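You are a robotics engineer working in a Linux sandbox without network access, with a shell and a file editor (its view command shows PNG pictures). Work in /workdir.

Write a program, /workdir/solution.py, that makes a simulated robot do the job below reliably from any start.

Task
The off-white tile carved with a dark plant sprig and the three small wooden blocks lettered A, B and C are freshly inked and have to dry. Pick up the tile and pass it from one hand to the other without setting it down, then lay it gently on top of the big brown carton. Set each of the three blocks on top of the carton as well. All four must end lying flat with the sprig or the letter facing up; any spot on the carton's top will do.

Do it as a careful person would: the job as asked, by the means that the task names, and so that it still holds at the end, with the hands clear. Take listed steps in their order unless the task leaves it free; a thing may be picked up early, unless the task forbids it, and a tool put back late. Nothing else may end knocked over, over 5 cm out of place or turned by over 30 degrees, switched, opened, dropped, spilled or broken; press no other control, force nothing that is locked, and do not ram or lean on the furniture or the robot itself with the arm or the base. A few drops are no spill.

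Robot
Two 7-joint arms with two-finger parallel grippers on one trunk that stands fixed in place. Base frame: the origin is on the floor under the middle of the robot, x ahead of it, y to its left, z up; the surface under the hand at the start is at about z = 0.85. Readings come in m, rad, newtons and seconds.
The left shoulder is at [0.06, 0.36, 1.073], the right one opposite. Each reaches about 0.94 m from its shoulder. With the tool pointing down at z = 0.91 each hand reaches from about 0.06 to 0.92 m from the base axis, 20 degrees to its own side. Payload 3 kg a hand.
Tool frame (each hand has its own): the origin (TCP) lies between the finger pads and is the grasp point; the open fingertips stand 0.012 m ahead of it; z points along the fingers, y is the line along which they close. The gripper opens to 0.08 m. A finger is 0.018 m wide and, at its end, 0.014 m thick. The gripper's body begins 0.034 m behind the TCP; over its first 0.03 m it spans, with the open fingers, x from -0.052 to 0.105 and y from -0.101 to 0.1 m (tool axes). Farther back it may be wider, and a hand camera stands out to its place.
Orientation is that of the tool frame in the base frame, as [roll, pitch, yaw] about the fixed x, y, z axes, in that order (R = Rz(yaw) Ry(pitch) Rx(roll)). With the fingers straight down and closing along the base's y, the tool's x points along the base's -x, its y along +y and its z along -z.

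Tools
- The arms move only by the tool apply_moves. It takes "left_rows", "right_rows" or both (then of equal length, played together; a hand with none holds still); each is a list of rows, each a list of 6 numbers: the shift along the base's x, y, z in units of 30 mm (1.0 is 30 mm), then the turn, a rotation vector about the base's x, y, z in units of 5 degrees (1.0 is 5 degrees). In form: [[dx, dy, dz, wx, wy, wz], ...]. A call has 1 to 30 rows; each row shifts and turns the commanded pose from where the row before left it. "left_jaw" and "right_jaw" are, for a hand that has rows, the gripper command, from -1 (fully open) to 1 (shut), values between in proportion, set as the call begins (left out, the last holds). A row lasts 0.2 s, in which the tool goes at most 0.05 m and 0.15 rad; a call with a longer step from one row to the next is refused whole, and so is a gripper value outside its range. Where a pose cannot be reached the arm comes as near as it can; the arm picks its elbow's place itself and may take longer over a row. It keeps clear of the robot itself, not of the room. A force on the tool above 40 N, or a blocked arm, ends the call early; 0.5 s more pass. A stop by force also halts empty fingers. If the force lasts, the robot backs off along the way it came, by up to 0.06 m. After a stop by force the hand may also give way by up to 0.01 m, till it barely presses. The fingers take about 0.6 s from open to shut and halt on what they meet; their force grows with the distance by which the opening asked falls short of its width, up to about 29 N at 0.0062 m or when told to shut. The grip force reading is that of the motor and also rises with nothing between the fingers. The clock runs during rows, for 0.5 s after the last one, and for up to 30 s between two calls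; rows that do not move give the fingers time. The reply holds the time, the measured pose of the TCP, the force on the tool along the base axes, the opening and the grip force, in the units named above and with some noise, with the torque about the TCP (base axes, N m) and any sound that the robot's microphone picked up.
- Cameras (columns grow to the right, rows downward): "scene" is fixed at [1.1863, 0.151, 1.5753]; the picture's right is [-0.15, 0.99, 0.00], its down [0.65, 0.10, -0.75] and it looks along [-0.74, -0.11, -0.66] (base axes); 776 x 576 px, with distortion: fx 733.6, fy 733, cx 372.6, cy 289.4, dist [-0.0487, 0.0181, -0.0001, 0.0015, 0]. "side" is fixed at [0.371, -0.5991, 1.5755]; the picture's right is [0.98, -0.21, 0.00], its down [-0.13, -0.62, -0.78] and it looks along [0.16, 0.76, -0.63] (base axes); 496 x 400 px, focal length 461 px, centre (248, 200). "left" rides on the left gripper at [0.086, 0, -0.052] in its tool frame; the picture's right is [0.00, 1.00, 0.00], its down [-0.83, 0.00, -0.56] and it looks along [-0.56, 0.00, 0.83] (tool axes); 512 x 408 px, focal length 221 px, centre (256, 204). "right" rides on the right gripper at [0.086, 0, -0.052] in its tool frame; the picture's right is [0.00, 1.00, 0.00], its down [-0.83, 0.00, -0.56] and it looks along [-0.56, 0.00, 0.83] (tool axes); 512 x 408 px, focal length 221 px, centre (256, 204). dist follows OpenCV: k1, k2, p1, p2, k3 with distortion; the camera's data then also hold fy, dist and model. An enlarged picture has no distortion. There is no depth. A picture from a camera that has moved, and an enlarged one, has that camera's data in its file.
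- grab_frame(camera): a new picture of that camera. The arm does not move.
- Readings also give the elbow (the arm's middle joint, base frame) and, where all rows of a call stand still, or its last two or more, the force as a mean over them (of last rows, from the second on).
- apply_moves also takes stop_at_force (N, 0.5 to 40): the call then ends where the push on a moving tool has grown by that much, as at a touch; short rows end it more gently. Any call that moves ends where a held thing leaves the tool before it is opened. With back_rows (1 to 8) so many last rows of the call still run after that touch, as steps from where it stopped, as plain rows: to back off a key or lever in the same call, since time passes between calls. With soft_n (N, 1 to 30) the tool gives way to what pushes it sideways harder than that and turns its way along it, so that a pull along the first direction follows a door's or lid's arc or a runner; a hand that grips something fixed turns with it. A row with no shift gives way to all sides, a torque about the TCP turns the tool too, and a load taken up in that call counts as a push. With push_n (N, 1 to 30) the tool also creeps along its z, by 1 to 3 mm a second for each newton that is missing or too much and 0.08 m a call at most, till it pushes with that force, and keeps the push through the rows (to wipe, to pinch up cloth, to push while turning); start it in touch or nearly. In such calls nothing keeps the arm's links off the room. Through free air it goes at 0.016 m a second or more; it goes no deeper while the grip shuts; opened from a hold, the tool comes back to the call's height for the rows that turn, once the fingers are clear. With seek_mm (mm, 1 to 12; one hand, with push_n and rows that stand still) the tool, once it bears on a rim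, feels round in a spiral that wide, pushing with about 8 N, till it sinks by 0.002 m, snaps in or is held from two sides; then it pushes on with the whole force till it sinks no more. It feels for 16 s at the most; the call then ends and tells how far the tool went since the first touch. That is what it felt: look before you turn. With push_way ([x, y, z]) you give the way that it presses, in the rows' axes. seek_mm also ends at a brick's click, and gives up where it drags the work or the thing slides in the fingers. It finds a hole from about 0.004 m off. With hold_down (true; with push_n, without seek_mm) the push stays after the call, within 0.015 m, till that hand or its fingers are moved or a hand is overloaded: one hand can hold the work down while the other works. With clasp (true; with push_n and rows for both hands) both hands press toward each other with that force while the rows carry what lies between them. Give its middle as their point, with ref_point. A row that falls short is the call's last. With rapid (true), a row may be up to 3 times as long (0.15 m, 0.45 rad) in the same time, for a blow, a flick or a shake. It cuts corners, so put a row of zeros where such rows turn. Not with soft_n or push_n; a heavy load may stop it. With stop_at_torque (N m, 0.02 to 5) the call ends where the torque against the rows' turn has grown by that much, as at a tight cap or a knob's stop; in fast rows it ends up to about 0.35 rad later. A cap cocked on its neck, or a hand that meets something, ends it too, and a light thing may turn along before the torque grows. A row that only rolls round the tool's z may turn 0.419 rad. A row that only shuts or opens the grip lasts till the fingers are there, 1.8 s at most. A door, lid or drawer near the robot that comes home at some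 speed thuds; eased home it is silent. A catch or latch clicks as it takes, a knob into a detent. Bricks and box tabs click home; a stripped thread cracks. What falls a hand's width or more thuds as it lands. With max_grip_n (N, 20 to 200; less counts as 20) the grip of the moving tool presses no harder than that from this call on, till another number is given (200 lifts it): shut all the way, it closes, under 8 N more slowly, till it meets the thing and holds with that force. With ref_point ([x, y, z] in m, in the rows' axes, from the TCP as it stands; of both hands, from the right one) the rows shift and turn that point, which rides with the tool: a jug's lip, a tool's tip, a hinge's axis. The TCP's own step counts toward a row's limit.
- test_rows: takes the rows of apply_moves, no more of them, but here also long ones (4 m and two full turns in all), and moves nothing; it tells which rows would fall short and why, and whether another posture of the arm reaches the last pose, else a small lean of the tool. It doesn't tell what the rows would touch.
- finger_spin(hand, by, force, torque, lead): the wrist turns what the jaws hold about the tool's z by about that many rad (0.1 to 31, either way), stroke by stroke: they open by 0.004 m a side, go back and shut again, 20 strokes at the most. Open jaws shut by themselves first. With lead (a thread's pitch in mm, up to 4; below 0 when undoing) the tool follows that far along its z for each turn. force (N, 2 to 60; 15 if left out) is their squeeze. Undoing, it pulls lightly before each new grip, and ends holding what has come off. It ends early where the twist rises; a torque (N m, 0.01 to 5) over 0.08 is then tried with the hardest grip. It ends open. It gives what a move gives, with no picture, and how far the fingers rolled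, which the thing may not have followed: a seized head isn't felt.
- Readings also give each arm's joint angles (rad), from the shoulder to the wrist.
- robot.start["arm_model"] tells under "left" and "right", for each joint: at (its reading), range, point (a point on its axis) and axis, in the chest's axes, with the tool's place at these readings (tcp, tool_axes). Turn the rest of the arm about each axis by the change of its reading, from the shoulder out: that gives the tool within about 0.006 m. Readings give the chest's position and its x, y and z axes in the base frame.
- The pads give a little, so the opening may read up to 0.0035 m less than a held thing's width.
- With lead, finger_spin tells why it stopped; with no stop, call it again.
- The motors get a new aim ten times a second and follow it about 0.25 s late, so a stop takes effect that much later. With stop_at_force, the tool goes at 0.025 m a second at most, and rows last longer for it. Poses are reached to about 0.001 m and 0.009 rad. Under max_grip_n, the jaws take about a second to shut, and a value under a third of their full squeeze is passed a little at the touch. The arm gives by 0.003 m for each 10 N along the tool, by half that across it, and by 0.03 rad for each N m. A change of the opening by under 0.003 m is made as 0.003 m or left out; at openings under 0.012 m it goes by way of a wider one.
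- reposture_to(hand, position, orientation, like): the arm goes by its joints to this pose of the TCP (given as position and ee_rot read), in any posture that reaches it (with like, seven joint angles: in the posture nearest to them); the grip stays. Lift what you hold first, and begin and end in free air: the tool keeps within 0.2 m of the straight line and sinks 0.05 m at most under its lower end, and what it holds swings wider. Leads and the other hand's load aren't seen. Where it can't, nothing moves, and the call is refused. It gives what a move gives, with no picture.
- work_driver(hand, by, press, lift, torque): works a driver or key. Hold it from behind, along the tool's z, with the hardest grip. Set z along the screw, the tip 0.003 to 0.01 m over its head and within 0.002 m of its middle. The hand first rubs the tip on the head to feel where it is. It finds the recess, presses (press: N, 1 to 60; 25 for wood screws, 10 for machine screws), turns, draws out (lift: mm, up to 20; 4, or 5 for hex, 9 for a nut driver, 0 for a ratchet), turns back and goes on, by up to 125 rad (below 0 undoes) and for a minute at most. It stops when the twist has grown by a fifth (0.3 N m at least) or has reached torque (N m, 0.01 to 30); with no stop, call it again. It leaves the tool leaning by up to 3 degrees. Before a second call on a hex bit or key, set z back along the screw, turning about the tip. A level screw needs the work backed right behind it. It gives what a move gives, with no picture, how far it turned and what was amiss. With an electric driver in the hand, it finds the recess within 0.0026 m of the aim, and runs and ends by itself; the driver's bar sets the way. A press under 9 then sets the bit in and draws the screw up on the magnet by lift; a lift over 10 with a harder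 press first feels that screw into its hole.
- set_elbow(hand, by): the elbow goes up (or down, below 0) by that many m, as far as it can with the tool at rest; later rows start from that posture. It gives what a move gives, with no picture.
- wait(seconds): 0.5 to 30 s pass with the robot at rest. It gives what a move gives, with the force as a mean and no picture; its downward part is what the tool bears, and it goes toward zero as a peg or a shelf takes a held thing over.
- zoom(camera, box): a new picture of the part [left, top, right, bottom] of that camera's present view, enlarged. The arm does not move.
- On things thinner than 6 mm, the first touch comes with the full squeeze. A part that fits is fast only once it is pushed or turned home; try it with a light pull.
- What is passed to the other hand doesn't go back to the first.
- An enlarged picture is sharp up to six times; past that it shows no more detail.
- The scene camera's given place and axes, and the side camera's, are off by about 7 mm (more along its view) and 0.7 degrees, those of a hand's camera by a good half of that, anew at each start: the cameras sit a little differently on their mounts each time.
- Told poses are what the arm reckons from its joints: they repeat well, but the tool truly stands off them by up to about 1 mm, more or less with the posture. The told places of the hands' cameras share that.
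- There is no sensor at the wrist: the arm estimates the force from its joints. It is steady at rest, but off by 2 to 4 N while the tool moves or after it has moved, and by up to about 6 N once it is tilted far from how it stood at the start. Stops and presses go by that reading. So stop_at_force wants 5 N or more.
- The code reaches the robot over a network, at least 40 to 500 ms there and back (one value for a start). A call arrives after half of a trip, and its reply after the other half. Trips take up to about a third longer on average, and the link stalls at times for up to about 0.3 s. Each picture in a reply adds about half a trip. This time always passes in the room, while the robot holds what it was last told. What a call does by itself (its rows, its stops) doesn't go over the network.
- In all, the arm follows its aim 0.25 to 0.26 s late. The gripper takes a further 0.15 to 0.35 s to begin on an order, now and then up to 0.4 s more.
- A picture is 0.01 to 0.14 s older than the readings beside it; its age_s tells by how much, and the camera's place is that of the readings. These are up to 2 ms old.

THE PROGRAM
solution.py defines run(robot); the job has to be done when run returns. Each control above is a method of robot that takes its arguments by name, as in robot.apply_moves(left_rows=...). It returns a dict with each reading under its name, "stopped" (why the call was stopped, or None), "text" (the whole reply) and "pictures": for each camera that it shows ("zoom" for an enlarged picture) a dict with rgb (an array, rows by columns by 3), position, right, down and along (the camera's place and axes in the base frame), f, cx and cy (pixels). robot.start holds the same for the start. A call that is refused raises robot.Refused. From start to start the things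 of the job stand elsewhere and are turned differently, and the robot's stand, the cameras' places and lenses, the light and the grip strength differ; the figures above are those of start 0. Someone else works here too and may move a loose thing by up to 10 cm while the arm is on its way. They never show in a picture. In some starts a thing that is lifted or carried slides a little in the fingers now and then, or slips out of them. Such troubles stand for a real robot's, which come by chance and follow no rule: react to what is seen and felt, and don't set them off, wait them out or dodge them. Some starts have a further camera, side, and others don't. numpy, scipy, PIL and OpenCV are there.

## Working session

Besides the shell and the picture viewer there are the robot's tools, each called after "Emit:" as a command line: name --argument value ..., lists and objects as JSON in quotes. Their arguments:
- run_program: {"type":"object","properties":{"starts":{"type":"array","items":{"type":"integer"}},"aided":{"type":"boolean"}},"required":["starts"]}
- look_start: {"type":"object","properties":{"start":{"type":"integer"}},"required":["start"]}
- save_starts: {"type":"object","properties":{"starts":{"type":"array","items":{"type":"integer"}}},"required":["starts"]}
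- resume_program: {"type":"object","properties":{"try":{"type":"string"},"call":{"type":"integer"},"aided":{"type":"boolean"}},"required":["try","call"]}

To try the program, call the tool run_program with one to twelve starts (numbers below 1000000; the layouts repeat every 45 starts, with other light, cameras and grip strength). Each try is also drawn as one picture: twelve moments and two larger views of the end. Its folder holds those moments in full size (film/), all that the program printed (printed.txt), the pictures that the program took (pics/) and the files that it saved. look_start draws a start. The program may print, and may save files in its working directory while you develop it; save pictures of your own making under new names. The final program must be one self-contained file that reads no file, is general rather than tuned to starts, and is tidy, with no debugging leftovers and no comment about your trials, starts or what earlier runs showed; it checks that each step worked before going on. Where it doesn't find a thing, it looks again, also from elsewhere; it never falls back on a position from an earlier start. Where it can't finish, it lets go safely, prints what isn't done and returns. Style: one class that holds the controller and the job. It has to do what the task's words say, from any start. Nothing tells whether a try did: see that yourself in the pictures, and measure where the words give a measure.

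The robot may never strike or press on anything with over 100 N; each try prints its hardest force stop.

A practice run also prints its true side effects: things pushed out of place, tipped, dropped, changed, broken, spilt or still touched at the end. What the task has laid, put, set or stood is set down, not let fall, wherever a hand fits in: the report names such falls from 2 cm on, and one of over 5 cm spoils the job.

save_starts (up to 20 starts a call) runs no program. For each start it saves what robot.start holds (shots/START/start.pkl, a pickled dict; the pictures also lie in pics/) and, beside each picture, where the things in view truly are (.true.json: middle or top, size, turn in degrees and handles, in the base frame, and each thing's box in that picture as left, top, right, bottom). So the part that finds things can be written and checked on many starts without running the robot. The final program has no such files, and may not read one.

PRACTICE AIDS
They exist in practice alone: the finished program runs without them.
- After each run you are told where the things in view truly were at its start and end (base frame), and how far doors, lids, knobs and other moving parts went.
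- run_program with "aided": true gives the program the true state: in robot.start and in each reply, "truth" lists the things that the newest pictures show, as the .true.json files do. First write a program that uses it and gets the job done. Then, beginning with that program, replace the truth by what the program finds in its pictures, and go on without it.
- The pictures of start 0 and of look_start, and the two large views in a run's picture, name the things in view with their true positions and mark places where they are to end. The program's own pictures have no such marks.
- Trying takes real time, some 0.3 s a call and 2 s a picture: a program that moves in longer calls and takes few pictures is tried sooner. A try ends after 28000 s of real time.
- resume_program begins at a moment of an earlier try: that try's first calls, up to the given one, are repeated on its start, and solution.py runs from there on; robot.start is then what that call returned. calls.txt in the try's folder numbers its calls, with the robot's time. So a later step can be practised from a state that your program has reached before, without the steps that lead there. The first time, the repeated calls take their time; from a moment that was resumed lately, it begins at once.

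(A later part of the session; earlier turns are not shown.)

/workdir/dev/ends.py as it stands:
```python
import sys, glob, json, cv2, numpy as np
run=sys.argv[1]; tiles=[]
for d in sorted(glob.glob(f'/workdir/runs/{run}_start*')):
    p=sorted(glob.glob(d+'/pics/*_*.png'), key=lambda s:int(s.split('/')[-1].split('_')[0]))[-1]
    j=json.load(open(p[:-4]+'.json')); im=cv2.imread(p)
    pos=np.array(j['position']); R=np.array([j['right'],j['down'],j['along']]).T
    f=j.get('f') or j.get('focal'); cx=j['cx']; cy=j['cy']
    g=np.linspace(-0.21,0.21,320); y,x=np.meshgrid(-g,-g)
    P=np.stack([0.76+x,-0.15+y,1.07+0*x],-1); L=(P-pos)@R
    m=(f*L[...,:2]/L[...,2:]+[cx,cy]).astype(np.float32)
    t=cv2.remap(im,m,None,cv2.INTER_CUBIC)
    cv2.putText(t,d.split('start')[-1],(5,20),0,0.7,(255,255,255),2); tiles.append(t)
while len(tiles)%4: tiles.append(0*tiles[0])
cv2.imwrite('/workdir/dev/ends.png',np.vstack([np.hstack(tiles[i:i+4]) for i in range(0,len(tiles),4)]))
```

```bash
cd /workdir/dev && sed -n 700,830p job.py
```

```text
                break
        return self.take_stock(hand)

    def take_stock(self, hand):
        """After a move, keep track of the hand and of what it holds, and tell what stopped it."""
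        stopped = self.readings["stopped"]
        if stopped or span(self.aims[hand], self.tool(hand), 0.12) > 0.002:
            self.aims[hand] = self.tool(hand)
        if hand in self.loads:
            name, hold = self.loads[hand]
            self.things[name] = Box(self.aims[hand] @ hold, SIZES[name])
            if "left the tool" in (stopped or ""):
                self.readings = self.robot.wait(seconds=1.5)
            if self.opening(hand) < 0.005:
                del self.loads[hand], self.things[name]
                raise RuntimeError(f"{name} slipped out of the {hand} hand")
        return stopped

    def follow(self, hand, poses, pace, **options):
        """Go through poses in straight lines, at most pace metres a row, pausing at each."""
        rows = []
        for goal in poses:
            start, self.aims[hand] = self.aims[hand], goal
            count = int(np.ceil(span(start, goal) / pace - 0.01))
            if count:
                step = np.r_[(place(goal) - place(start)) / 0.03, np.degrees(turn_between(start, goal)) / 5]
                rows += [(step / count).tolist()] * count + [[0] * 6]
        return self.command(hand, rows or [[0] * 6], **options)

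    def move(self, hand, poses, pace=None, **options):
        """Go through poses and make sure that the hand arrives."""
        pace = pace or (0.025 if hand in self.loads else 0.04)
        stopped = self.follow(hand, poses, pace, **options)
        if not stopped and 0.002 < span(self.aims[hand], poses[-1]) < 0.03:
            stopped = self.follow(hand, poses[-1:], pace, **options)
        if stopped:
            raise RuntimeError(f"the {hand} hand was stopped: {stopped}")
        if span(self.tool(hand), poses[-1]) > 0.01:
            self.balked.add(hand)
            raise RuntimeError(f"the {hand} hand fell short")

    def swing(self, hand, posture):
        """Take an arm by its joints to a posture, round whatever is in the way."""
        self.balked.discard(hand)
        for angles in self.plan_swing(hand, posture):
            (self.aims[hand],), wanted, _ = chain(self.models[hand], angles[None])
            turn = Rotation.from_matrix(self.aims[hand][:3, :3]).as_euler("xyz")
            self.readings = self.robot.reposture_to(hand=hand, position=place(self.aims[hand]).tolist(),
                                                    orientation=turn.tolist(), like=angles.tolist())
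            stopped = self.take_stock(hand)
            _, reached, _ = chain(self.models[hand], self.joints(hand)[None])
            if stopped or norm(reached - wanted, axis=2).max() > 0.06:
                raise RuntimeError(f"the {hand} arm didn't take its posture: {stopped or 'out of reach'}")

    def begin(self, hand, plan, opening=None):
        """Go to the first step of a plan."""
        if plan.posture is not None:
            self.swing(hand, plan.posture)
        self.move(hand, plan.route, opening=opening)

    def feel(self, hand, *poses):
        """Go through poses between things, ready to stop at any firm touch."""
        self.move(hand, poses, 0.005, stop_at_force=10)

    def touch_down(self, hand, goal, early):
        """Lower the hand until it bears on something at the goal, or at most early metres above it."""
        self.move(hand, [frame(z=early + 0.004) @ goal], 0.01)
        for _ in range(2):
            stopped = self.follow(hand, [frame(z=-0.008) @ goal], 0.002, stop_at_force=6)
            if stopped and place(self.tool(hand))[2] < place(goal)[2] + early:
                return
        raise RuntimeError(f"the {hand} hand didn't touch down where expected")

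    def grip(self, hand, name, narrowest, widest):
        self.command(hand, [[0] * 6], opening=0)
        if not narrowest - 0.005 < self.opening(hand) < widest + 0.005:
            self.command(hand, [[0] * 6], opening=max(widest, self.opening(hand)) + 0.02)
            raise RuntimeError(f"the {hand} hand didn't get hold of {name}")
        self.loads[hand] = name, inv(self.aims[hand]) @ self.things[name].pose
        self.placed.discard(name)

    def release(self, hand, opening):
        del self.loads[hand]
        self.command(hand, [[0] * 6], opening=opening)

    def back_off(self, hand):
        """Leave whatever the hand may be touching."""
        way = (0, 0, 0.05) if hand in self.loads else -0.05 * self.tool(hand)[:3, 2]
        self.follow(hand, [frame(*way) @ self.aims[hand]], 0.015)

    def sidestep(self, hand, reach, rise, price):
        """Shift a hand, as far as that pays, to a place with a lower price; it rises as it sets out."""
        shifts = np.array(choices(*[np.arange(-reach, reach + 0.01, 0.03)] * 2))
        lengths = norm(shifts, axis=0)
        outset = shifts * np.minimum(rise / (lengths + 1e-9), 1)
        paths = sequence(frame(*outset, rise), frame(*shifts, rise)) @ self.aims[hand]
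        cost, _ = self.rate(hand, np.tile(self.joints(hand), (len(paths), 1)), paths,
                            np.full(len(paths), self.opening(hand)), 2)
        cost += price(place(paths[:, 1])) + 8 * lengths
        self.move(hand, paths[cost.argmin() if np.isfinite(cost.min()) else lengths.argmin()])

    def rest(self, *hands):
        for hand in sorted(hands, key=lambda hand: -place(self.aims[hand])[2]):
            if span(self.aims[hand], home(hand)) > 0.005:
                plan = self.plan(hand, home(hand)[None, None], WIDE_OPEN)
                if plan.posture is not None or np.abs(plan.joints - self.resting[hand]).max() > 0.5:
                    plan = plan._replace(posture=self.resting[hand], route=plan.steps)
                self.begin(hand, plan, WIDE_OPEN)

    def travel(self, hand, goals, extra=0.0):
        """Take an empty hand, opened, to the best of some poses in free air."""
        self.begin(hand, self.plan(hand, goals[:, None], WIDE_OPEN, extra), WIDE_OPEN)

    # ------------------------------------------------------------ planning

    def surroundings(self, hand, load=None, rival=None):
        """The names of what an arm could hit, the points of its cargo, and a function that tells, for
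        joint angles and an opening, how far each ball of the arm is from each of those things."""
        other = OTHER[hand]
        load, hold = load or self.loads.get(hand, (None, None))
        cargo = apply(hold, hull(SIZES[load])) if load else np.zeros((0, 3))
        names, boxes = zip(*[pair for pair in self.things.items() if pair[0] != load],
                           *(("fixed", box) for box in (*self.trunk, self.keep_out)))
        angles, margin = (self.joints(other), 0.023) if rival is None else (rival, 0.028)
        (rivals,), rival_radii = arm_balls(self.models[other], angles[None], self.opening(other))

        def clearances(joints, opening):
            centres, radii = arm_balls(self.models[hand], joints, opening, cargo)
            to_rival = (cdist(centres.reshape(-1, 3), rivals) - rival_radii - margin).min(1)
            gaps = [*(gap(centres, box) for box in boxes), to_rival.reshape(len(joints), -1)]
            return (np.stack(gaps, -1) - radii[:, None])[:, 2:]  # the shoulder goes nowhere
```

```bash
cd /workdir/dev && python ends.py 043; sleep 480; tail -5 m_all.txt; wc -l m_all.txt
```

```text
37 cpu 21 sim 181 calls 73 slack 0.08 P P133/26 r:tile(3) l:tile(-135) lay(-86,30) L in18 l:C >c l:A ~l!5 >c l:B >c | All four lie on the carton.
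38 cpu 24 sim 195 calls 87 slack 0.28 P P30/15 ~r4 r:tile(23) l:tile(-125) lay(-89,30) ~rR2 L in18 l:C >c ~lR4 r:A >c l:B ~l!3 >c ~lR4 | All four lie on the carton.
39 cpu 21 sim 192 calls 77 slack 0.26 P P103/26 r:tile(-9) l:tile(-165) lay(-95,30) L in18 r:A >c l:C ~l!4 >c ~lR4 r:B >c | All four lie on the carton.
40 cpu 20 sim 187 calls 74 slack 0.26 P P213/26 r:tile(-4) l:tile(180) lay(-90,30) L in18 r:A >c r:C >c ~r4 r:B >c ~rR2 | All four lie on the carton.
41 cpu 23 sim 192 calls 74 slack 0.26 P P171/26 r:tile(-11) l:tile(165) lay(-103,30) L in18 r:C >c l:A >c ~lR4 r:B >c | All four lie on the carton.
42 m_all.txt
```

View /workdir/dev/ends.png

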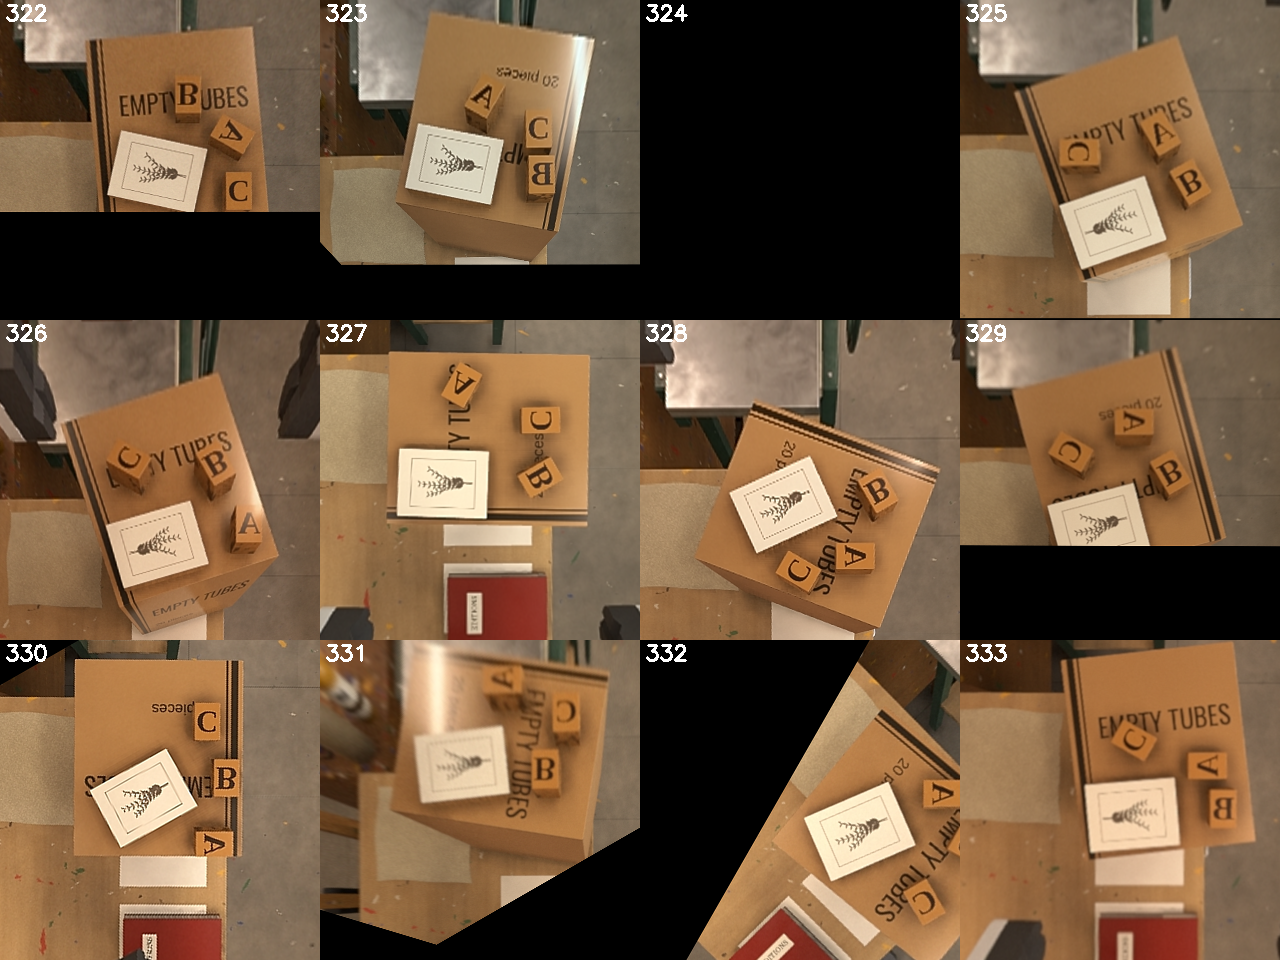

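```bash
cd /workdir/dev && sleep 45; wc -l m_all.txt; grep -c "All four" m_all.txt; grep -c "Trouble\|Not on" m_all.txt; grep -c '>t' m_all.txt; grep -c '!' m_all.txt; awk '{s+=$5} END {print s/NR}' m_all.txt; cut -c1-200 m_all.txt
```

```text
45 m_all.txt
45
0
5
16
195.822
0 cpu 27 sim 212 calls 85 slack 0.07 P P62/71 P P72/15 r:tile(11) l:tile(-110) lay(-86,41) L in16 l:C >c l:B >c l:A ~l!4 >c ~lR4 | All four lie on the carton.
1 cpu 17 sim 182 calls 73 slack 0.14 P P223/15 r:tile(-13) l:tile(-100) lay(-94,39) ~rR2 L in16 ~lR2 r:B >c r:C >c r:A >c | All four lie on the carton.
2 cpu 19 sim 205 calls 80 slack 0.06 P P170/20 r:tile(-0) l:tile(-105) lay(-82,41) L in16 l:C >c ~lR4 r:B >c l:A >c ~lR4 | All four lie on the carton.
3 cpu 16 sim 188 calls 71 slack 0.25 P P236/26 r:tile(-10) l:tile(165) lay(-98,30) L in18 r:C >c r:B >c ~r3 r:A >c | All four lie on the carton.
4 cpu 18 sim 185 calls 72 slack 0.05 P P62/26 r:tile(-1) l:tile(-145) lay(-87,30) L in18 ~lR4 r:C >c r:A >c r:B >c | All four lie on the carton.
5 cpu 22 sim 206 calls 80 slack 0.07 P P81/71 P P72/15 r:tile(11) l:tile(-110) lay(-90,41) L in13 l:B >c l:A >c ~lR4 r:C >c | All four lie on the carton.
6 cpu 16 sim 182 calls 72 slack 0.05 P P41/15 r:tile(5) l:tile(-105) lay(-89,39) ~rR2 L in16 l:B >c l:C >c l:A >c | All four lie on the carton.
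7 cpu 21 sim 223 calls 86 slack 0.05 P P99/26 r:tile(1) l:tile(-175) lay(-85,39) L in16 r:A >c r:C >c l:B >t ~lR2 r:B >c ~rR2 | All four lie on the carton.
8 cpu 18 sim 186 calls 74 slack 0.06 P P45/15 r:tile(0) l:tile(-115) lay(-101,30) ~rR2 L in18 ~lR4 r:B >c r:A >c r:C >c | All four lie on the carton.
9 cpu 20 sim 190 calls 81 slack 0.06 P P33/26 r:tile(7) l:tile(-145) lay(-85,30) L in18 r:A >c r:B ~r!4 >c l:C ~l!4 >c ~lR4 | All four lie on the carton.
10 cpu 20 sim 192 calls 77 slack 0.09 P P74/26 r:tile(5) l:tile(170) lay(-71,30) L in9 r:B >c l:C ~l!3 >c ~lR4 r:A >c | All four lie on the carton.
11 cpu 25 sim 187 calls 75 slack 0.06 P P116/26 r:tile(4) l:tile(-150) lay(-72,30) L in18 l:C ~l!3 >c ~lR4 r:B >c r:A >c | All four lie on the carton.
12 cpu 19 sim 188 calls 75 slack 0.28 P P107/20 ~r4 r:tile(29) l:tile(-135) lay(-91,30) ~rR2 L in18 r:A >c r:B >c r:C >c | All four lie on the carton.
13 cpu 20 sim 189 calls 74 slack 0.24 P P196/15 r:tile(-23) l:tile(-110) lay(-111,41) L ~l3 in16 r:A >c l:C >c r:B >c | All four lie on the carton.
14 cpu 25 sim 197 calls 80 slack 0.04 P P71/26 r:tile(5) l:tile(175) lay(-75,30) L in9 r:B >c ~rR2 l:C ~l!4 >c ~lR4 r:A >c | All four lie on the carton.
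15 cpu 20 sim 183 calls 71 slack 0.04 P P135/15 r:tile(0) l:tile(-105) lay(-90,39) L in16 r:A >c r:B >c r:C >c ~rR2 | All four lie on the carton.
16 cpu 21 sim 193 calls 75 slack 0.06 P P99/26 r:tile(4) l:tile(-130) lay(-84,43) L in10 r:B >c r:C >c r:A ~r!4 >c ~rR2 | All four lie on the carton.
17 cpu 20 sim 193 calls 83 slack 0.36 P P30/15 r:tile(-22) l:tile(-130) lay(-64,51) L in16 l:B ~l!3 >c ~lR4 r:C >c ~r4 r:A >c ~rR4 | All four lie on the carton.
18 cpu 21 sim 187 calls 74 slack 0.04 P P37/26 r:tile(10) l:tile(-160) lay(-83,30) L in18 ~lR4 r:B >c r:A >c r:C >c ~rR2 | All four lie on the carton.
19 cpu 18 sim 191 calls 72 slack 0.05 P P212/26 r:tile(4) l:tile(-170) lay(-92,43) ~rR2 L in8 r:B >c r:A >c r:C >c | All four lie on the carton.
20 cpu 25 sim 219 calls 87 slack 0.04 P P136/15 r:tile(5) l:tile(-95) lay(-80,37) L in19 ~lR2 r:B >c l:A >c l:C >t ~lR2 r:C >c ~rR2 | All four lie on the carton.
21 cpu 25 sim 212 calls 84 slack 0.37 P P128/40 P P120/15 r:tile(-39) l:tile(-105) lay(-68,32) L in18 r:B >c l:C ~l!4 >c ~lR4 r:A >c | All four lie on the carton.
22 cpu 21 sim 214 calls 90 slack 0.24 P P215/15 r:tile(-11) l:tile(-90) lay(-85,39) L ~l4 in14 ~lR4 r:A >c l:C >c ~lR4 ~r4 r:B >c ~rR2 | All four lie on the carton.
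23 cpu 31 sim 204 calls 87 slack 0.04 P P133/26 r:tile(6) l:tile(-180) lay(-108,30) ~rR2 L in18 l:C ~l!3 >c ~lR4 r:A >c l:B ~l!4 >c ~lR4 | All four lie on the carton.
24 cpu 25 sim 211 calls 86 slack 0.05 P P268/15 r:tile(13) l:tile(-105) lay(-95,30) L in9 l:C >c ~lR4 r:A >c ~rR2 l:B ~l!4 >c ~lR4 | All four lie on the carton.
25 cpu 16 sim 193 calls 74 slack 0.03 P P239/15 r:tile(3) l:tile(-100) lay(-89,37) L in10 ~lR4 r:B >c r:C >c r:A >c | All four lie on the carton.
26 cpu 27 sim 191 calls 80 slack 0.26 P P177/15 r:tile(8) l:tile(-120) lay(-86,30) L in18 ~lR4 r:C >c r:B >c l:A ~l!3 >c ~lR4 | All four lie on the carton.
27 cpu 30 sim 234 calls 89 slack 0.37 P l:B >t P P200/15 r:tile(-38) l:tile(-105) lay(-61,37) L in8 r:B >c r:A >c l:C >t r:C >c | All four lie on the carton.
28 cpu 19 sim 193 calls 76 slack 0.07 P P206/26 r:tile(-0) l:tile(175) lay(-90,30) L in18 ~lR4 r:B >c r:A >c r:C >c ~rR2 | All four lie on the carton.
29 cpu 23 sim 212 calls 84 slack 0.19 P P84/15 r:tile(-23) l:tile(-95) lay(-60,32) L in18 l:B >c ~lR4 r:C >c l:A >t r:A >c | All four lie on the carton.
30 cpu 23 sim 183 calls 69 slack 0.26 P P118/15 r:tile(-19) l:tile(-100) lay(-100,39) L in16 r:B >c r:A >c r:C >c | All four lie on the carton.
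31 cpu 30 sim 215 calls 87 slack 0.05 P r:A >t P P186/15 r:tile(8) l:tile(-100) lay(-102,30) L in18 ~lR4 r:B >c r:C >c r:A >c ~rR4 | All four lie on the carton.
32 cpu 28 sim 192 calls 77 slack 0.05 P P135/26 r:tile(0) l:tile(-175) lay(-87,30) L in18 l:A ~l!3 >c ~lR4 r:C >c r:B >c ~rR2 | All four lie on the carton.
33 cpu 21 sim 183 calls 69 slack 0.04 P P53/26 r:tile(4) l:tile(175) lay(-97,43) L in17 r:B >c r:A >c r:C >c | All four lie on the carton.
34 cpu 28 sim 188 calls 78 slack 0.06 P P88/20 r:tile(9) l:tile(-115) lay(-93,30) L in18 l:A >c ~lR4 r:C >c r:B >c ~rR4 | All four lie on the carton.
35 cpu 21 sim 193 calls 75 slack 0.09 P P46/26 r:tile(3) l:tile(-180) lay(-108,39) L in16 l:C >c ~lR4 r:B >c r:A >c ~rR2 | All four lie on the carton.
36 cpu 23 sim 199 calls 81 slack 0.26 P P213/15 r:tile(-21) l:tile(-115) lay(-85,39) L in16 r:A >c r:B >c ~rR2 l:C ~l!3 >c ~lR4 | All four lie on the carton.
37 cpu 21 sim 181 calls 73 slack 0.08 P P133/26 r:tile(3) l:tile(-135) lay(-86,30) L in18 l:C >c l:A ~l!5 >c l:B >c | All four lie on the carton.
38 cpu 24 sim 195 calls 87 slack 0.28 P P30/15 ~r4 r:tile(23) l:tile(-125) lay(-89,30) ~rR2 L in18 l:C >c ~lR4 r:A >c l:B ~l!3 >c ~lR4 | All four lie on the carton.
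39 cpu 21 sim 192 calls 77 slack 0.26 P P103/26 r:tile(-9) l:tile(-165) lay(-95,30) L in18 r:A >c l:C ~l!4 >c ~lR4 r:B >c | All four lie on the carton.
40 cpu 20 sim 187 calls 74 slack 0.26 P P213/26 r:tile(-4) l:tile(180) lay(-90,30) L in18 r:A >c r:C >c ~r4 r:B >c ~rR2 | All four lie on the carton.
41 cpu 23 sim 192 calls 74 slack 0.26 P P171/26 r:tile(-11) l:tile(165) lay(-103,30) L in18 r:C >c l:A >c ~lR4 r:B >c | All four lie on the carton.
42 cpu 28 sim 196 calls 81 slack 0.08 P P92/20 r:tile(6) l:tile(-130) lay(-89,30) L in18 ~lR4 r:B >c l:C >c ~lR4 r:A >c ~rR2 | All four lie on the carton.
43 cpu 22 sim 188 calls 74 slack 0.05 P P178/15 r:tile(-1) l:tile(-110) lay(-88,30) ~rR2 L in18 ~lR4 r:C >c r:A >c r:B >c | All four lie on the carton.
44 cpu 17 sim 186 calls 70 slack 0.05 P P168/26 r:tile(-1) l:tile(180) lay(-84,39) L in16 r:C >c r:B >c r:A >c | All four lie on the carton.
```

```bash
cd /workdir/dev && sed -n 830,935p job.py
```

```text
            return (np.stack(gaps, -1) - radii[:, None])[:, 2:]  # the shoulder goes nowhere

        return names, cargo, clearances

    def rate(self, hand, postures, paths, opening, legs, touch="", room=0.001, joints=None, **terms):
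        """The cost of following each path from a posture, infinite if it can't be done, and the last angles.

        The first legs lead through free air. In the rest the hand keeps only room from things, and
        doesn't mind the things named in touch. To plan ahead, give the arm's joints, its load or the
        other arm's joints (rival) as they will be.
        """
        model, postures = self.models[hand], postures.copy()
        names, cargo, clearances = self.surroundings(hand, **terms)
        joints = (self.joints(hand) if joints is None else joints)[None]
        paths = np.concatenate([chain(model, postures)[0][:, None], paths], 1)
        limit = np.minimum(0.012, clearances(joints, opening[:1])[0] - 0.001)
        minded = np.ones(limit.shape, bool)
        least_slack = min(0.08 if "rival" in terms else 0.04, slack_of(model, joints)[0] - 0.02)
        cost = np.zeros(len(paths))
        for leg in range(paths.shape[1] - 1):
            alive = np.flatnonzero(np.isfinite(cost))
            if not len(alive):
                break
            if leg == legs:
                limit = room
                minded[len(minded) - len(cargo):] = False
                minded[:, np.flatnonzero(np.isin(names, touch))] = False
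            start, goal, angles = paths[alive, leg], paths[alive, leg + 1], postures[alive]
            least, slack, fine = np.inf, np.inf, norm(turn_between(start, goal), axis=1) < 3
            for tools in between(start, goal, int(span(start, goal).max() / 0.04) + 1):
                before = angles
                angles, error = solve(model, angles, tools)
                fine &= (error < 0.002) & (np.abs(angles - before).max(1) < 0.8)
                slack = np.minimum(slack, slack_of(model, angles))
                least = np.minimum(least, np.where(minded, clearances(angles, opening[alive]), np.inf))
            fine &= (slack > least_slack) & (least > limit).all((1, 2))
            price = (0.15 * norm(angles - postures[alive], axis=1) + 0.8 * np.exp(-slack.clip(0) / 0.15)
                     + 0.2 * np.exp(-least.clip(0) / 0.008).sum((1, 2)))
            cost[alive] += np.where(fine, price, np.inf)
            postures[alive] = angles
        return cost, postures

    def shaken(self, hand, joints):
        """Joint angles scattered about the given ones."""
        low, high = self.models[hand]["range"].T
        return np.clip(joints + self.chance.normal(0, SCATTER, joints.shape), low + 0.3, high - 0.3)

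    def options(self, hand, steps, opening, extra=0.0, **terms):
        """A plan for each sequence of steps, by the best route to its first pose.

        If straight lines lead to none of them, the arm is to swing into another posture first.
        """
        model, joints = self.models[hand], terms.get("joints", self.joints(hand))
        extra, opening = np.broadcast_to(extra, len(steps)), np.broadcast_to(opening, len(steps))
        plans = [Plan(np.inf, i, None, None, steps[i], None) for i in range(len(steps))]
        hopeful = np.isfinite(extra) & (stretch(model, steps).max(1) < 1.01)

        def try_out(tries, route, postures=None):
            if len(tries):
                starts = np.tile(joints, (len(tries), 1)) if postures is None else postures
                paths = np.concatenate([route, steps[:, 1:]], 1)[tries]
                costs, ends = self.rate(hand, starts, paths, opening[tries], route.shape[1], **terms)
                costs += extra[tries] + 0.15 * norm(starts - joints, axis=1)
                costs += 4 * (hand in self.balked) if postures is None else 2
                for i, cost, start, end in zip(tries, costs, starts, ends):
                    if cost < plans[i].cost:
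                        posture = None if postures is None else start
                        plans[i] = Plan(cost, i, posture, route[i], steps[i], end)

        there = steps[:, 0]
        up, over = aloft(model, chain(model, joints[None])[0]), aloft(model, there)
        for route in (sequence(there), sequence(up, there), sequence(up, over, there)):
            try_out(np.flatnonzero(hopeful & ([plan.cost for plan in plans] > extra + 1.5)), route)
        if hopeful.any() and (hand in self.balked or np.isinf(cheapest(plans).cost)):
            tries = np.repeat(np.flatnonzero(hopeful), 4 + 300 // hopeful.sum())
            seeds = self.shaken(hand, np.tile(self.resting[hand], (len(tries), 1)))
            postures, error = postures_at(model, seeds, there[tries])
            good = (error < 0.001) & (slack_of(model, postures) > 0.15)
            try_out(tries[good], sequence(there), postures[good])
        return plans

    def plan(self, hand, steps, opening, extra=0.0, **terms):
        best = cheapest(self.options(hand, steps, opening, extra, **terms))
        if np.isinf(best.cost):
            raise RuntimeError(f"no safe way for the {hand} hand")
        return best

    def plan_swing(self, hand, posture):
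        """Joint angles in short stages along the shortest clear way to a posture."""
        start, (_, _, clearances) = self.joints(hand), self.surroundings(hand)
        limit = np.minimum(0.03, clearances(np.array([start, posture]), WIDE_OPEN).min(0) - 0.001)
        middle = (start + posture) / 2
        vias = np.vstack([middle, self.shaken(hand, np.linspace(middle, self.resting[hand], 600))])
        ways = np.hstack([np.linspace(start, vias, 30, axis=1), np.linspace(vias, posture, 30, axis=1)])
        tracks = place(chain(self.models[hand], ways.reshape(-1, 7))[0]).reshape(len(ways), -1, 3)
        lengths = norm(np.diff(tracks, axis=1), axis=2).sum(1)
        for i in np.argsort(lengths + 0.2 * norm(np.diff(ways, axis=1), axis=2).sum(1)):
            if lengths[i] < lengths.min() + 0.8 and (clearances(ways[i], WIDE_OPEN) > limit).all():
                return np.vstack([np.linspace(a, b, 2 + int(np.max(np.abs(b - a) / STAGE)))[1:]
                                  for a, b in ((start, vias[i]), (vias[i], posture))])
        raise RuntimeError(f"no safe way for the {hand} arm to change its posture")

    def clutter(self, support, but):
        """Everything that stands or lies on the table or on the carton, but for the named things."""
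        held = [name for name, _ in self.loads.values()]
        under = self.things[support]
```

```bash
cd /workdir/dev && cp job.py job_v14.py && cp job.py ../solution.py && cmp job.py ../solution.py
```

```text
(no output)
```

Emit:
run_program --starts '[334,335,336,337,338,339,340,341,342,343,344,345]'

```text
start 334: the program ran to its end; ended at 302 s after 139 calls; force stops 0; side effects: none; picture: runs/044_start334/film.png
truly, at the start (base frame, m): lino block middle [0.559, 0.108, 0.856], turned 104.0 degrees; stock carton middle [0.87, -0.171, 0.95], turned 73.0 degrees; type block middle [0.678, 0.045, 0.862], turned -153.0 degrees; type block middle [0.632, -0.023, 0.862], turned 83.0 degrees; type block middle [0.621, 0.251, 0.862], turned -66.0 degrees; edition book middle [0.45, -0.18, 0.859], turned 0.0 degrees; etching paper middle [0.47, -0.16, 0.85], its own corners [[0.395, -0.255, 0.85], [0.545, -0.255, 0.85], [0.545, -0.065, 0.85], [0.395, -0.065, 0.85]], 100% lying open; etching paper middle [0.66, -0.16, 0.85], its own corners [[0.585, -0.255, 0.85], [0.735, -0.255, 0.85], [0.735, -0.065, 0.85], [0.585, -0.065, 0.85]], 100% lying open
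truly, at the end (base frame, m): lino block middle [0.804, -0.126, 1.056], turned 178.0 degrees; stock carton middle [0.869, -0.172, 0.95], turned 74.0 degrees; type block middle [0.87, -0.234, 1.062], turned -90.0 degrees; type block middle [0.797, -0.228, 1.062], turned 90.0 degrees; type block middle [0.897, -0.149, 1.062], turned -90.0 degrees
truly, parts that move: paper table etching paper drawer slides from 0 (shut) to 381 (open) mm: 0 at the start, 0 to 0 on the way, 0 at the end; paper table blotters drawer slides from 0 (shut) to 381 (open) mm: 0 at the start, 0 to 0 on the way, 0 at the end; paper table white mounts drawer slides from 0 (shut) to 381 (open) mm: 0 at the start, 0 to 0 on the way, 0 at the end; paper table cream mounts drawer slides from 0 (shut) to 381 (open) mm: 0 at the start, 0 to 0 on the way, 0 at the end; easel ledge slides from 0 (shut) to 400 (open) mm: -0 at the start, -0 to -0 on the way, -0 at the end
B has moved
All four lie on the carton.

start 335: the program ran to its end; ended at 532 s after 212 calls; force stops 0; side effects: none; picture: runs/044_start335/film.png
truly, at the start (base frame, m): lino block middle [0.42, 0.119, 0.856], turned -165.0 degrees; stock carton middle [0.794, -0.156, 0.95], turned -170.0 degrees; type block middle [0.446, 0.246, 0.862], turned 70.0 degrees; type block middle [0.523, 0.059, 0.862], turned 160.0 degrees; type block middle [0.72, 0.282, 0.862], turned 86.0 degrees; etching paper middle [0.66, -0.16, 0.85], its own corners [[0.585, -0.255, 0.85], [0.735, -0.255, 0.85], [0.735, -0.065, 0.85], [0.585, -0.065, 0.85]], 100% lying open; edition book middle [0.45, -0.18, 0.859], turned 0.0 degrees; etching paper middle [0.47, -0.16, 0.85], its own corners [[0.395, -0.255, 0.85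], [0.545, -0.255, 0.85], [0.545, -0.065, 0.85], [0.395, -0.065, 0.85]], 100% lying open
truly, at the end (base frame, m): lino block middle [0.755, -0.121, 1.056], turned -141.0 degrees; stock carton middle [0.794, -0.155, 0.95], turned -171.0 degrees; type block middle [0.817, -0.042, 1.062], turned -90.0 degrees; type block middle [0.746, -0.245, 1.062], turned 90.0 degrees; type block middle [0.806, -0.24, 1.062], turned 90.0 degrees
truly, parts that move: paper table etching paper drawer slides from 0 (shut) to 381 (open) mm: 0 at the start, 0 to 0 on the way, 0 at the end; paper table blotters drawer slides from 0 (shut) to 381 (open) mm: 0 at the start, 0 to 0 on the way, 0 at the end; paper table white mounts drawer slides from 0 (shut) to 381 (open) mm: 0 at the start, 0 to 0 on the way, 0 at the end; easel ledge slides from 0 (shut) to 400 (open) mm: -0 at the start, -0 to -0 on the way, -0 at the end; swatch fan cerulean leaf turns from 0 (shut) to 120 (open) degrees: 0 at the start, 0 to 0 on the way, 0 at the end; swatch fan umber leaf turns from 0 (shut) to 120 (open) degrees: 0 at the start, 0 to 0 on the way, 0 at the end; swatch fan violet leaf turns from 0 (shut) to 120 (open) degrees: 0 at the start, 0 to 0 on the way, 0 at the end; swatch fan orange leaf turns from 0 (shut) to 120 (open) degrees: 0 at the start, 0 to 0 on the way, 0 at the end
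Trouble: the right hand didn't get hold of C
All four lie on the carton.

start 336: the program ran to its end; ended at 338 s after 152 calls; force stops 0; side effects: none; picture: runs/044_start336/film.png
truly, at the start (base frame, m): lino block middle [0.733, 0.172, 0.856], turned -39.0 degrees; stock carton middle [0.668, -0.296, 0.95], turned -143.0 degrees; type block middle [0.647, 0.084, 0.862], turned -131.0 degrees; type block middle [0.581, 0.007, 0.862], turned 131.0 degrees; type block middle [0.697, 0.321, 0.862], turned 50.0 degrees; etching paper middle [0.601, -0.191, 0.85], its own corners [[0.481, -0.205, 0.85], [0.587, -0.311, 0.85], [0.721, -0.176, 0.85], [0.615, -0.07, 0.85]], 100% lying open; edition book middle [0.438, -0.056, 0.859], turned -45.0 degrees; etching paper middle [0.467, -0.056, 0.85], its own corners [[0.347, -0.071, 0.85], [0.453, -0.177, 0.85], [0.587, -0.042, 0.85], [0.481, 0.064, 0.85]], 100% lying open
truly, at the end (base frame, m): lino block middle [0.663, -0.217, 1.056], turned 39.0 degrees; stock carton middle [0.669, -0.297, 0.95], turned -143.0 degrees; type block middle [0.65, -0.375, 1.062], turned -150.0 degrees; type block middle [0.579, -0.28, 1.062], turned 30.0 degrees; type block middle [0.721, -0.341, 1.062], turned 31.0 degrees
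truly, parts that move: paper table etching paper drawer slides from 0 (shut) to 381 (open) mm: 0 at the start, 0 to 0 on the way, 0 at the end; paper table blotters drawer slides from 0 (shut) to 381 (open) mm: 0 at the start, 0 to 0 on the way, 0 at the end; easel ledge slides from 0 (shut) to 400 (open) mm: -0 at the start, -0 to -0 on the way, -0 at the end; paper table white mounts drawer slides from 0 (shut) to 381 (open) mm: 0 at the start, 0 to 0 on the way, 0 at the end; paper table cream mounts drawer slides from 0 (shut) to 381 (open) mm: 0 at the start, 0 to 0 on the way, 0 at the end
Trouble: A slipped out of the right hand
All four lie on the carton.

start 337: the program ran to its end; ended at 299 s after 121 calls; force stops 0; side effects: none; picture: runs/044_start337/film.png
truly, at the start (base frame, m): lino block middle [0.366, 0.256, 0.856], turned 34.0 degrees; stock carton middle [0.831, -0.123, 0.95], turned -10.0 degrees; type block middle [0.448, 0.108, 0.862], turned 144.0 degrees; type block middle [0.62, 0.316, 0.862], turned -26.0 degrees; type block middle [0.55, 0.258, 0.862], turned -85.0 degrees; edition book middle [0.4, -0.13, 0.859], turned 0.0 degrees; etching paper middle [0.42, -0.11, 0.85], its own corners [[0.345, -0.205, 0.85], [0.495, -0.205, 0.85], [0.495, -0.015, 0.85], [0.345, -0.015, 0.85]], 100% lying open; etching paper middle [0.61, -0.11, 0.85], its own corners [[0.535, -0.205, 0.85], [0.685, -0.205, 0.85], [0.685, -0.015, 0.85], [0.535, -0.015, 0.85]], 100% lying open
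truly, at the end (base frame, m): lino block middle [0.821, -0.065, 1.056], turned 50.0 degrees; stock carton middle [0.831, -0.123, 0.95], turned -10.0 degrees; type block middle [0.776, -0.181, 1.062], turned 121.0 degrees; type block middle [0.862, -0.209, 1.062], turned -90.0 degrees; type block middle [0.741, -0.115, 1.062], turned -179.0 degrees
truly, parts that move: paper table etching paper drawer slides from 0 (shut) to 381 (open) mm: 0 at the start, 0 to 0 on the way, 0 at the end; paper table blotters drawer slides from 0 (shut) to 381 (open) mm: 0 at the start, 0 to 0 on the way, 0 at the end; easel ledge slides from 0 (shut) to 400 (open) mm: -0 at the start, -0 to -0 on the way, -0 at the end
All four lie on the carton.

start 338: the program ran to its end; ended at 399 s after 181 calls; force stops 0; side effects: none; picture: runs/044_start338/film.png
truly, at the start (base frame, m): lino block middle [0.446, 0.068, 0.856], turned 96.0 degrees; stock carton middle [0.766, -0.166, 0.95], turned 72.0 degrees; type block middle [0.603, 0.173, 0.862], turned -68.0 degrees; type block middle [0.531, 0.251, 0.862], turned 86.0 degrees; type block middle [0.471, 0.227, 0.862], turned 6.0 degrees; painting middle [0.62, 0.68, 1.015], turned 180.0 degrees; easel ledge middle [0.62, 0.66, 0.914], slid to -0.0 (shut 0.0, open 0.4); edition book middle [0.4, -0.18, 0.859], turned 0.0 degrees; etching paper middle [0.42, -0.16, 0.85], its own corners [[0.345, -0.255, 0.85], [0.495, -0.255, 0.85], [0.495, -0.065, 0.85], [0.345, -0.065, 0.85]], 100% lying open; etching paper middle [0.61, -0.16, 0.85], its own corners [[0.535, -0.255, 0.85], [0.685, -0.255, 0.85], [0.685, -0.065, 0.85], [0.535, -0.065, 0.85]], 100% lying open
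truly, at the end (base frame, m): lino block middle [0.718, -0.133, 1.056], turned 134.0 degrees; stock carton middle [0.766, -0.167, 0.95], turned 73.0 degrees; type block middle [0.834, -0.16, 1.062], turned 0.0 degrees; type block middle [0.773, -0.22, 1.062], turned 150.0 degrees; type block middle [0.652, -0.212, 1.062], turned 61.0 degrees
truly, parts that move: easel ledge slides from 0 (shut) to 400 (open) mm: -0 at the start, -0 to -0 on the way, -0 at the end; paper table etching paper drawer slides from 0 (shut) to 381 (open) mm: 0 at the start, 0 to 0 on the way, 0 at the end; paper table blotters drawer slides from 0 (shut) to 381 (open) mm: 0 at the start, 0 to 0 on the way, 0 at the end; paper table white mounts drawer slides from 0 (shut) to 381 (open) mm: 0 at the start, 0 to 0 on the way, 0 at the end; paper table cream mounts drawer slides from 0 (shut) to 381 (open) mm: 0 at the start, 0 to 0 on the way, 0 at the end
Trouble: it found no way there; nothing moved
Trouble: B slipped out of the left hand
Trouble: A slipped out of the right hand
Trouble: A slipped out of the right hand
All four lie on the carton.

start 339: the program ran to its end; ended at 269 s after 122 calls; force stops 0; side effects: none; picture: runs/044_start339/film.png
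truly, at the start (base frame, m): lino block middle [0.471, 0.281, 0.856], turned -2.0 degrees; stock carton middle [0.818, -0.113, 0.95], turned 85.0 degrees; type block middle [0.51, 0.15, 0.862], turned -136.0 degrees; type block middle [0.594, 0.164, 0.862], turned 101.0 degrees; type block middle [0.332, 0.294, 0.862], turned 49.0 degrees; edition book middle [0.4, -0.13, 0.859], turned 0.0 degrees; etching paper middle [0.42, -0.11, 0.85], its own corners [[0.345, -0.205, 0.85], [0.495, -0.205, 0.85], [0.495, -0.015, 0.85], [0.345, -0.015, 0.85]], 100% lying open; etching paper middle [0.61, -0.11, 0.85], its own corners [[0.535, -0.205, 0.85], [0.685, -0.205, 0.85], [0.685, -0.015, 0.85], [0.535, -0.015, 0.85]], 100% lying open
truly, at the end (base frame, m): lino block middle [0.756, -0.074, 1.056], turned -7.0 degrees; stock carton middle [0.819, -0.114, 0.95], turned 86.0 degrees; type block middle [0.788, -0.194, 1.062], turned -179.0 degrees; type block middle [0.849, -0.184, 1.062], turned 91.0 degrees; type block middle [0.714, -0.19, 1.062], turned -120.0 degrees
truly, parts that move: paper table etching paper drawer slides from 0 (shut) to 381 (open) mm: 0 at the start, 0 to 0 on the way, 0 at the end; paper table blotters drawer slides from 0 (shut) to 381 (open) mm: 0 at the start, 0 to 0 on the way, 0 at the end; easel ledge slides from 0 (shut) to 400 (open) mm: -0 at the start, -0 to -0 on the way, -0 at the end; paper table white mounts drawer slides from 0 (shut) to 381 (open) mm: 0 at the start, 0 to 0 on the way, 0 at the end; paper table cream mounts drawer slides from 0 (shut) to 381 (open) mm: 0 at the start, 0 to 0 on the way, 0 at the end
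All four lie on the carton.

start 340: the program ran to its end; ended at 264 s after 128 calls; force stops 0; side effects: none; picture: runs/044_start340/film.png
truly, at the start (base frame, m): lino block middle [0.414, 0.232, 0.856], turned 8.0 degrees; stock carton middle [0.87, -0.206, 0.95], turned 91.0 degrees; type block middle [0.671, 0.098, 0.862], turned 83.0 degrees; type block middle [0.49, 0.03, 0.862], turned 75.0 degrees; type block middle [0.568, 0.031, 0.862], turned 35.0 degrees
truly, at the end (base frame, m): lino block middle [0.796, -0.195, 1.056], turned 15.0 degrees; stock carton middle [0.869, -0.205, 0.95], turned 91.0 degrees; type block middle [0.902, -0.191, 1.062], turned 90.0 degrees; type block middle [0.833, -0.297, 1.062], turned -90.0 degrees; type block middle [0.772, -0.298, 1.062], turned 91.0 degrees
truly, parts that move: paper table etching paper drawer slides from 0 (shut) to 381 (open) mm: 0 at the start, 0 to 0 on the way, 0 at the end; paper table blotters drawer slides from 0 (shut) to 381 (open) mm: 0 at the start, 0 to 0 on the way, 0 at the end; easel ledge slides from 0 (shut) to 400 (open) mm: -0 at the start, -0 to -0 on the way, -0 at the end; paper table white mounts drawer slides from 0 (shut) to 381 (open) mm: 0 at the start, 0 to 0 on the way, 0 at the end
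All four lie on the carton.

start 341: the program ran to its end; ended at 236 s after 115 calls; force stops 0; side effects: none; picture: runs/044_start341/film.png
truly, at the start (base frame, m): lino block middle [0.347, 0.242, 0.856], turned 158.0 degrees; stock carton middle [0.799, -0.096, 0.95], turned -86.0 degrees; type block middle [0.671, 0.33, 0.862], turned -89.0 degrees; type block middle [0.539, 0.023, 0.862], turned -68.0 degrees; type block middle [0.42, 0.034, 0.862], turned -62.0 degrees; etching paper middle [0.61, -0.11, 0.85], its own corners [[0.535, -0.205, 0.85], [0.685, -0.205, 0.85], [0.685, -0.015, 0.85], [0.535, -0.015, 0.85]], 100% lying open; edition book middle [0.4, -0.13, 0.859], turned 0.0 degrees; etching paper middle [0.42, -0.11, 0.85], its own corners [[0.345, -0.205, 0.85], [0.495, -0.205, 0.85], [0.495, -0.015, 0.85], [0.345, -0.015, 0.85]], 100% lying open
truly, at the end (base frame, m): lino block middle [0.718, -0.055, 1.056], turned -177.0 degrees; stock carton middle [0.798, -0.096, 0.95], turned -87.0 degrees; type block middle [0.815, -0.033, 1.062], turned 91.0 degrees; type block middle [0.791, -0.156, 1.062], turned -90.0 degrees; type block middle [0.72, -0.175, 1.062], turned -89.0 degrees
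truly, parts that move: paper table etching paper drawer slides from 0 (shut) to 381 (open) mm: 0 at the start, 0 to 0 on the way, 0 at the end; paper table blotters drawer slides from 0 (shut) to 381 (open) mm: 0 at the start, 0 to 0 on the way, 0 at the end; paper table white mounts drawer slides from 0 (shut) to 381 (open) mm: 0 at the start, 0 to 0 on the way, 0 at the end; easel ledge slides from 0 (shut) to 400 (open) mm: -0 at the start, -0 to -0 on the way, -0 at the end
All four lie on the carton.

start 342: the program ran to its end; ended at 296 s after 125 calls; force stops 0; side effects: none; picture: runs/044_start342/film.png
truly, at the start (base frame, m): lino block middle [0.711, 0.131, 0.856], turned 157.0 degrees; stock carton middle [0.712, -0.317, 0.95], turned 144.0 degrees; type block middle [0.813, 0.04, 0.862], turned -102.0 degrees; type block middle [0.568, 0.079, 0.862], turned 42.0 degrees; type block middle [0.701, 0.319, 0.862], turned -151.0 degrees; etching paper middle [0.601, -0.191, 0.85], its own corners [[0.481, -0.205, 0.85], [0.587, -0.311, 0.85], [0.721, -0.176, 0.85], [0.615, -0.07, 0.85]], 100% lying open; edition book middle [0.438, -0.056, 0.859], turned -45.0 degrees; etching paper middle [0.467, -0.056, 0.85], its own corners [[0.347, -0.071, 0.85], [0.453, -0.177, 0.85], [0.587, -0.042, 0.85], [0.481, 0.064, 0.85]], 100% lying open
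truly, at the end (base frame, m): lino block middle [0.72, -0.219, 1.056], turned -121.0 degrees; stock carton middle [0.712, -0.317, 0.95], turned 144.0 degrees; type block middle [0.611, -0.36, 1.062], turned -120.0 degrees; type block middle [0.685, -0.381, 1.062], turned -30.0 degrees; type block middle [0.639, -0.29, 1.062], turned -119.0 degrees
truly, parts that move: paper table etching paper drawer slides from 0 (shut) to 381 (open) mm: 0 at the start, 0 to 0 on the way, 0 at the end; paper table blotters drawer slides from 0 (shut) to 381 (open) mm: 0 at the start, 0 to 0 on the way, 0 at the end; paper table white mounts drawer slides from 0 (shut) to 381 (open) mm: 0 at the start, 0 to 0 on the way, 0 at the end; paper table cream mounts drawer slides from 0 (shut) to 381 (open) mm: 0 at the start, 0 to 0 on the way, 0 at the end
All four lie on the carton.

start 343: the program ran to its end; ended at 232 s after 112 calls; force stops 0; side effects: none; picture: runs/044_start343/film.png
truly, at the start (base frame, m): lino block middle [0.538, 0.113, 0.856], turned -95.0 degrees; stock carton middle [0.87, -0.15, 0.95], turned 90.0 degrees; type block middle [0.678, 0.16, 0.862], turned -67.0 degrees; type block middle [0.667, -0.004, 0.862], turned 92.0 degrees; type block middle [0.6, 0.234, 0.862], turned 64.0 degrees; edition book middle [0.45, -0.18, 0.859], turned 0.0 degrees
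truly, at the end (base frame, m): lino block middle [0.79, -0.109, 1.056], turned -1.0 degrees; stock carton middle [0.869, -0.15, 0.95], turned 90.0 degrees; type block middle [0.846, -0.227, 1.062], turned -90.0 degrees; type block middle [0.763, -0.205, 1.062], turned 89.0 degrees; type block middle [0.892, -0.136, 1.062], turned 90.0 degrees
truly, parts that move: paper table etching paper drawer slides from 0 (shut) to 381 (open) mm: 0 at the start, 0 to 0 on the way, 0 at the end; paper table blotters drawer slides from 0 (shut) to 381 (open) mm: 0 at the start, 0 to 0 on the way, 0 at the end; paper table white mounts drawer slides from 0 (shut) to 381 (open) mm: 0 at the start, 0 to 0 on the way, 0 at the end; paper table cream mounts drawer slides from 0 (shut) to 381 (open) mm: 0 at the start, 0 to 0 on the way, 0 at the end; easel ledge slides from 0 (shut) to 400 (open) mm: -0 at the start, -0 to -0 on the way, -0 at the end
All four lie on the carton.

start 344: the program ran to its end; ended at 288 s after 147 calls; force stops 0; side effects: none; picture: runs/044_start344/film.png
truly, at the start (base frame, m): lino block middle [0.578, 0.167, 0.856], turned 152.0 degrees; stock carton middle [0.757, -0.261, 0.95], turned 45.0 degrees; type block middle [0.744, 0.275, 0.862], turned 93.0 degrees; type block middle [0.699, 0.152, 0.862], turned -61.0 degrees; type block middle [0.757, 0.038, 0.862], turned -88.0 degrees; etching paper middle [0.467, 0.014, 0.85], its own corners [[0.346, 0.0, 0.85], [0.453, -0.106, 0.85], [0.587, 0.029, 0.85], [0.481, 0.135, 0.85]], 100% lying open; edition book middle [0.438, 0.014, 0.859], turned -45.0 degrees; etching paper middle [0.601, -0.12, 0.85], its own corners [[0.481, -0.134, 0.85], [0.587, -0.24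, 0.85], [0.721, -0.106, 0.85], [0.615, 0.0, 0.85]], 100% lying open
truly, at the end (base frame, m): lino block middle [0.742, -0.173, 1.056], turned -134.0 degrees; stock carton middle [0.755, -0.26, 0.95], turned 45.0 degrees; type block middle [0.649, -0.249, 1.062], turned 151.0 degrees; type block middle [0.746, -0.318, 1.062], turned -91.0 degrees; type block middle [0.831, -0.276, 1.062], turned -120.0 degrees
truly, parts that move: paper table etching paper drawer slides from 0 (shut) to 381 (open) mm: 0 at the start, 0 to 0 on the way, 0 at the end; paper table blotters drawer slides from 0 (shut) to 381 (open) mm: 0 at the start, 0 to 0 on the way, 0 at the end; paper table white mounts drawer slides from 0 (shut) to 381 (open) mm: 0 at the start, 0 to 0 on the way, 0 at the end; paper table cream mounts drawer slides from 0 (shut) to 381 (open) mm: 0 at the start, 0 to 0 on the way, 0 at the end
Trouble: the left hand was stopped: stopped in row 5 (left hand): the force on the tool changed by as much as was asked; the commanded pose now lies on the row's line, as far along as the tool got
All four lie on the carton.

start 345: the program ran to its end; ended at 282 s after 128 calls; force stops 0; side effects: none; picture: runs/044_start345/film.png
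truly, at the start (base frame, m): lino block middle [0.328, 0.136, 0.856], turned -179.0 degrees; stock carton middle [0.834, -0.162, 0.95], turned 80.0 degrees; type block middle [0.457, 0.139, 0.862], turned -81.0 degrees; type block middle [0.433, -0.006, 0.862], turned 45.0 degrees; type block middle [0.513, 0.071, 0.862], turned 51.0 degrees; edition book middle [0.4, -0.18, 0.859], turned 0.0 degrees
truly, at the end (base frame, m): lino block middle [0.781, -0.121, 1.056], turned -175.0 degrees; stock carton middle [0.833, -0.163, 0.95], turned 80.0 degrees; type block middle [0.713, -0.221, 1.062], turned -180.0 degrees; type block middle [0.768, -0.23, 1.062], turned 90.0 degrees; type block middle [0.857, -0.231, 1.062], turned -60.0 degrees
truly, parts that move: paper table etching paper drawer slides from 0 (shut) to 381 (open) mm: 0 at the start, 0 to 0 on the way, 0 at the end; paper table blotters drawer slides from 0 (shut) to 381 (open) mm: 0 at the start, 0 to 0 on the way, 0 at the end; paper table white mounts drawer slides from 0 (shut) to 381 (open) mm: 0 at the start, 0 to 0 on the way, 0 at the end; paper table cream mounts drawer slides from 0 (shut) to 381 (open) mm: 0 at the start, 0 to 0 on the way, 0 at the end
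All four lie on the carton.
```

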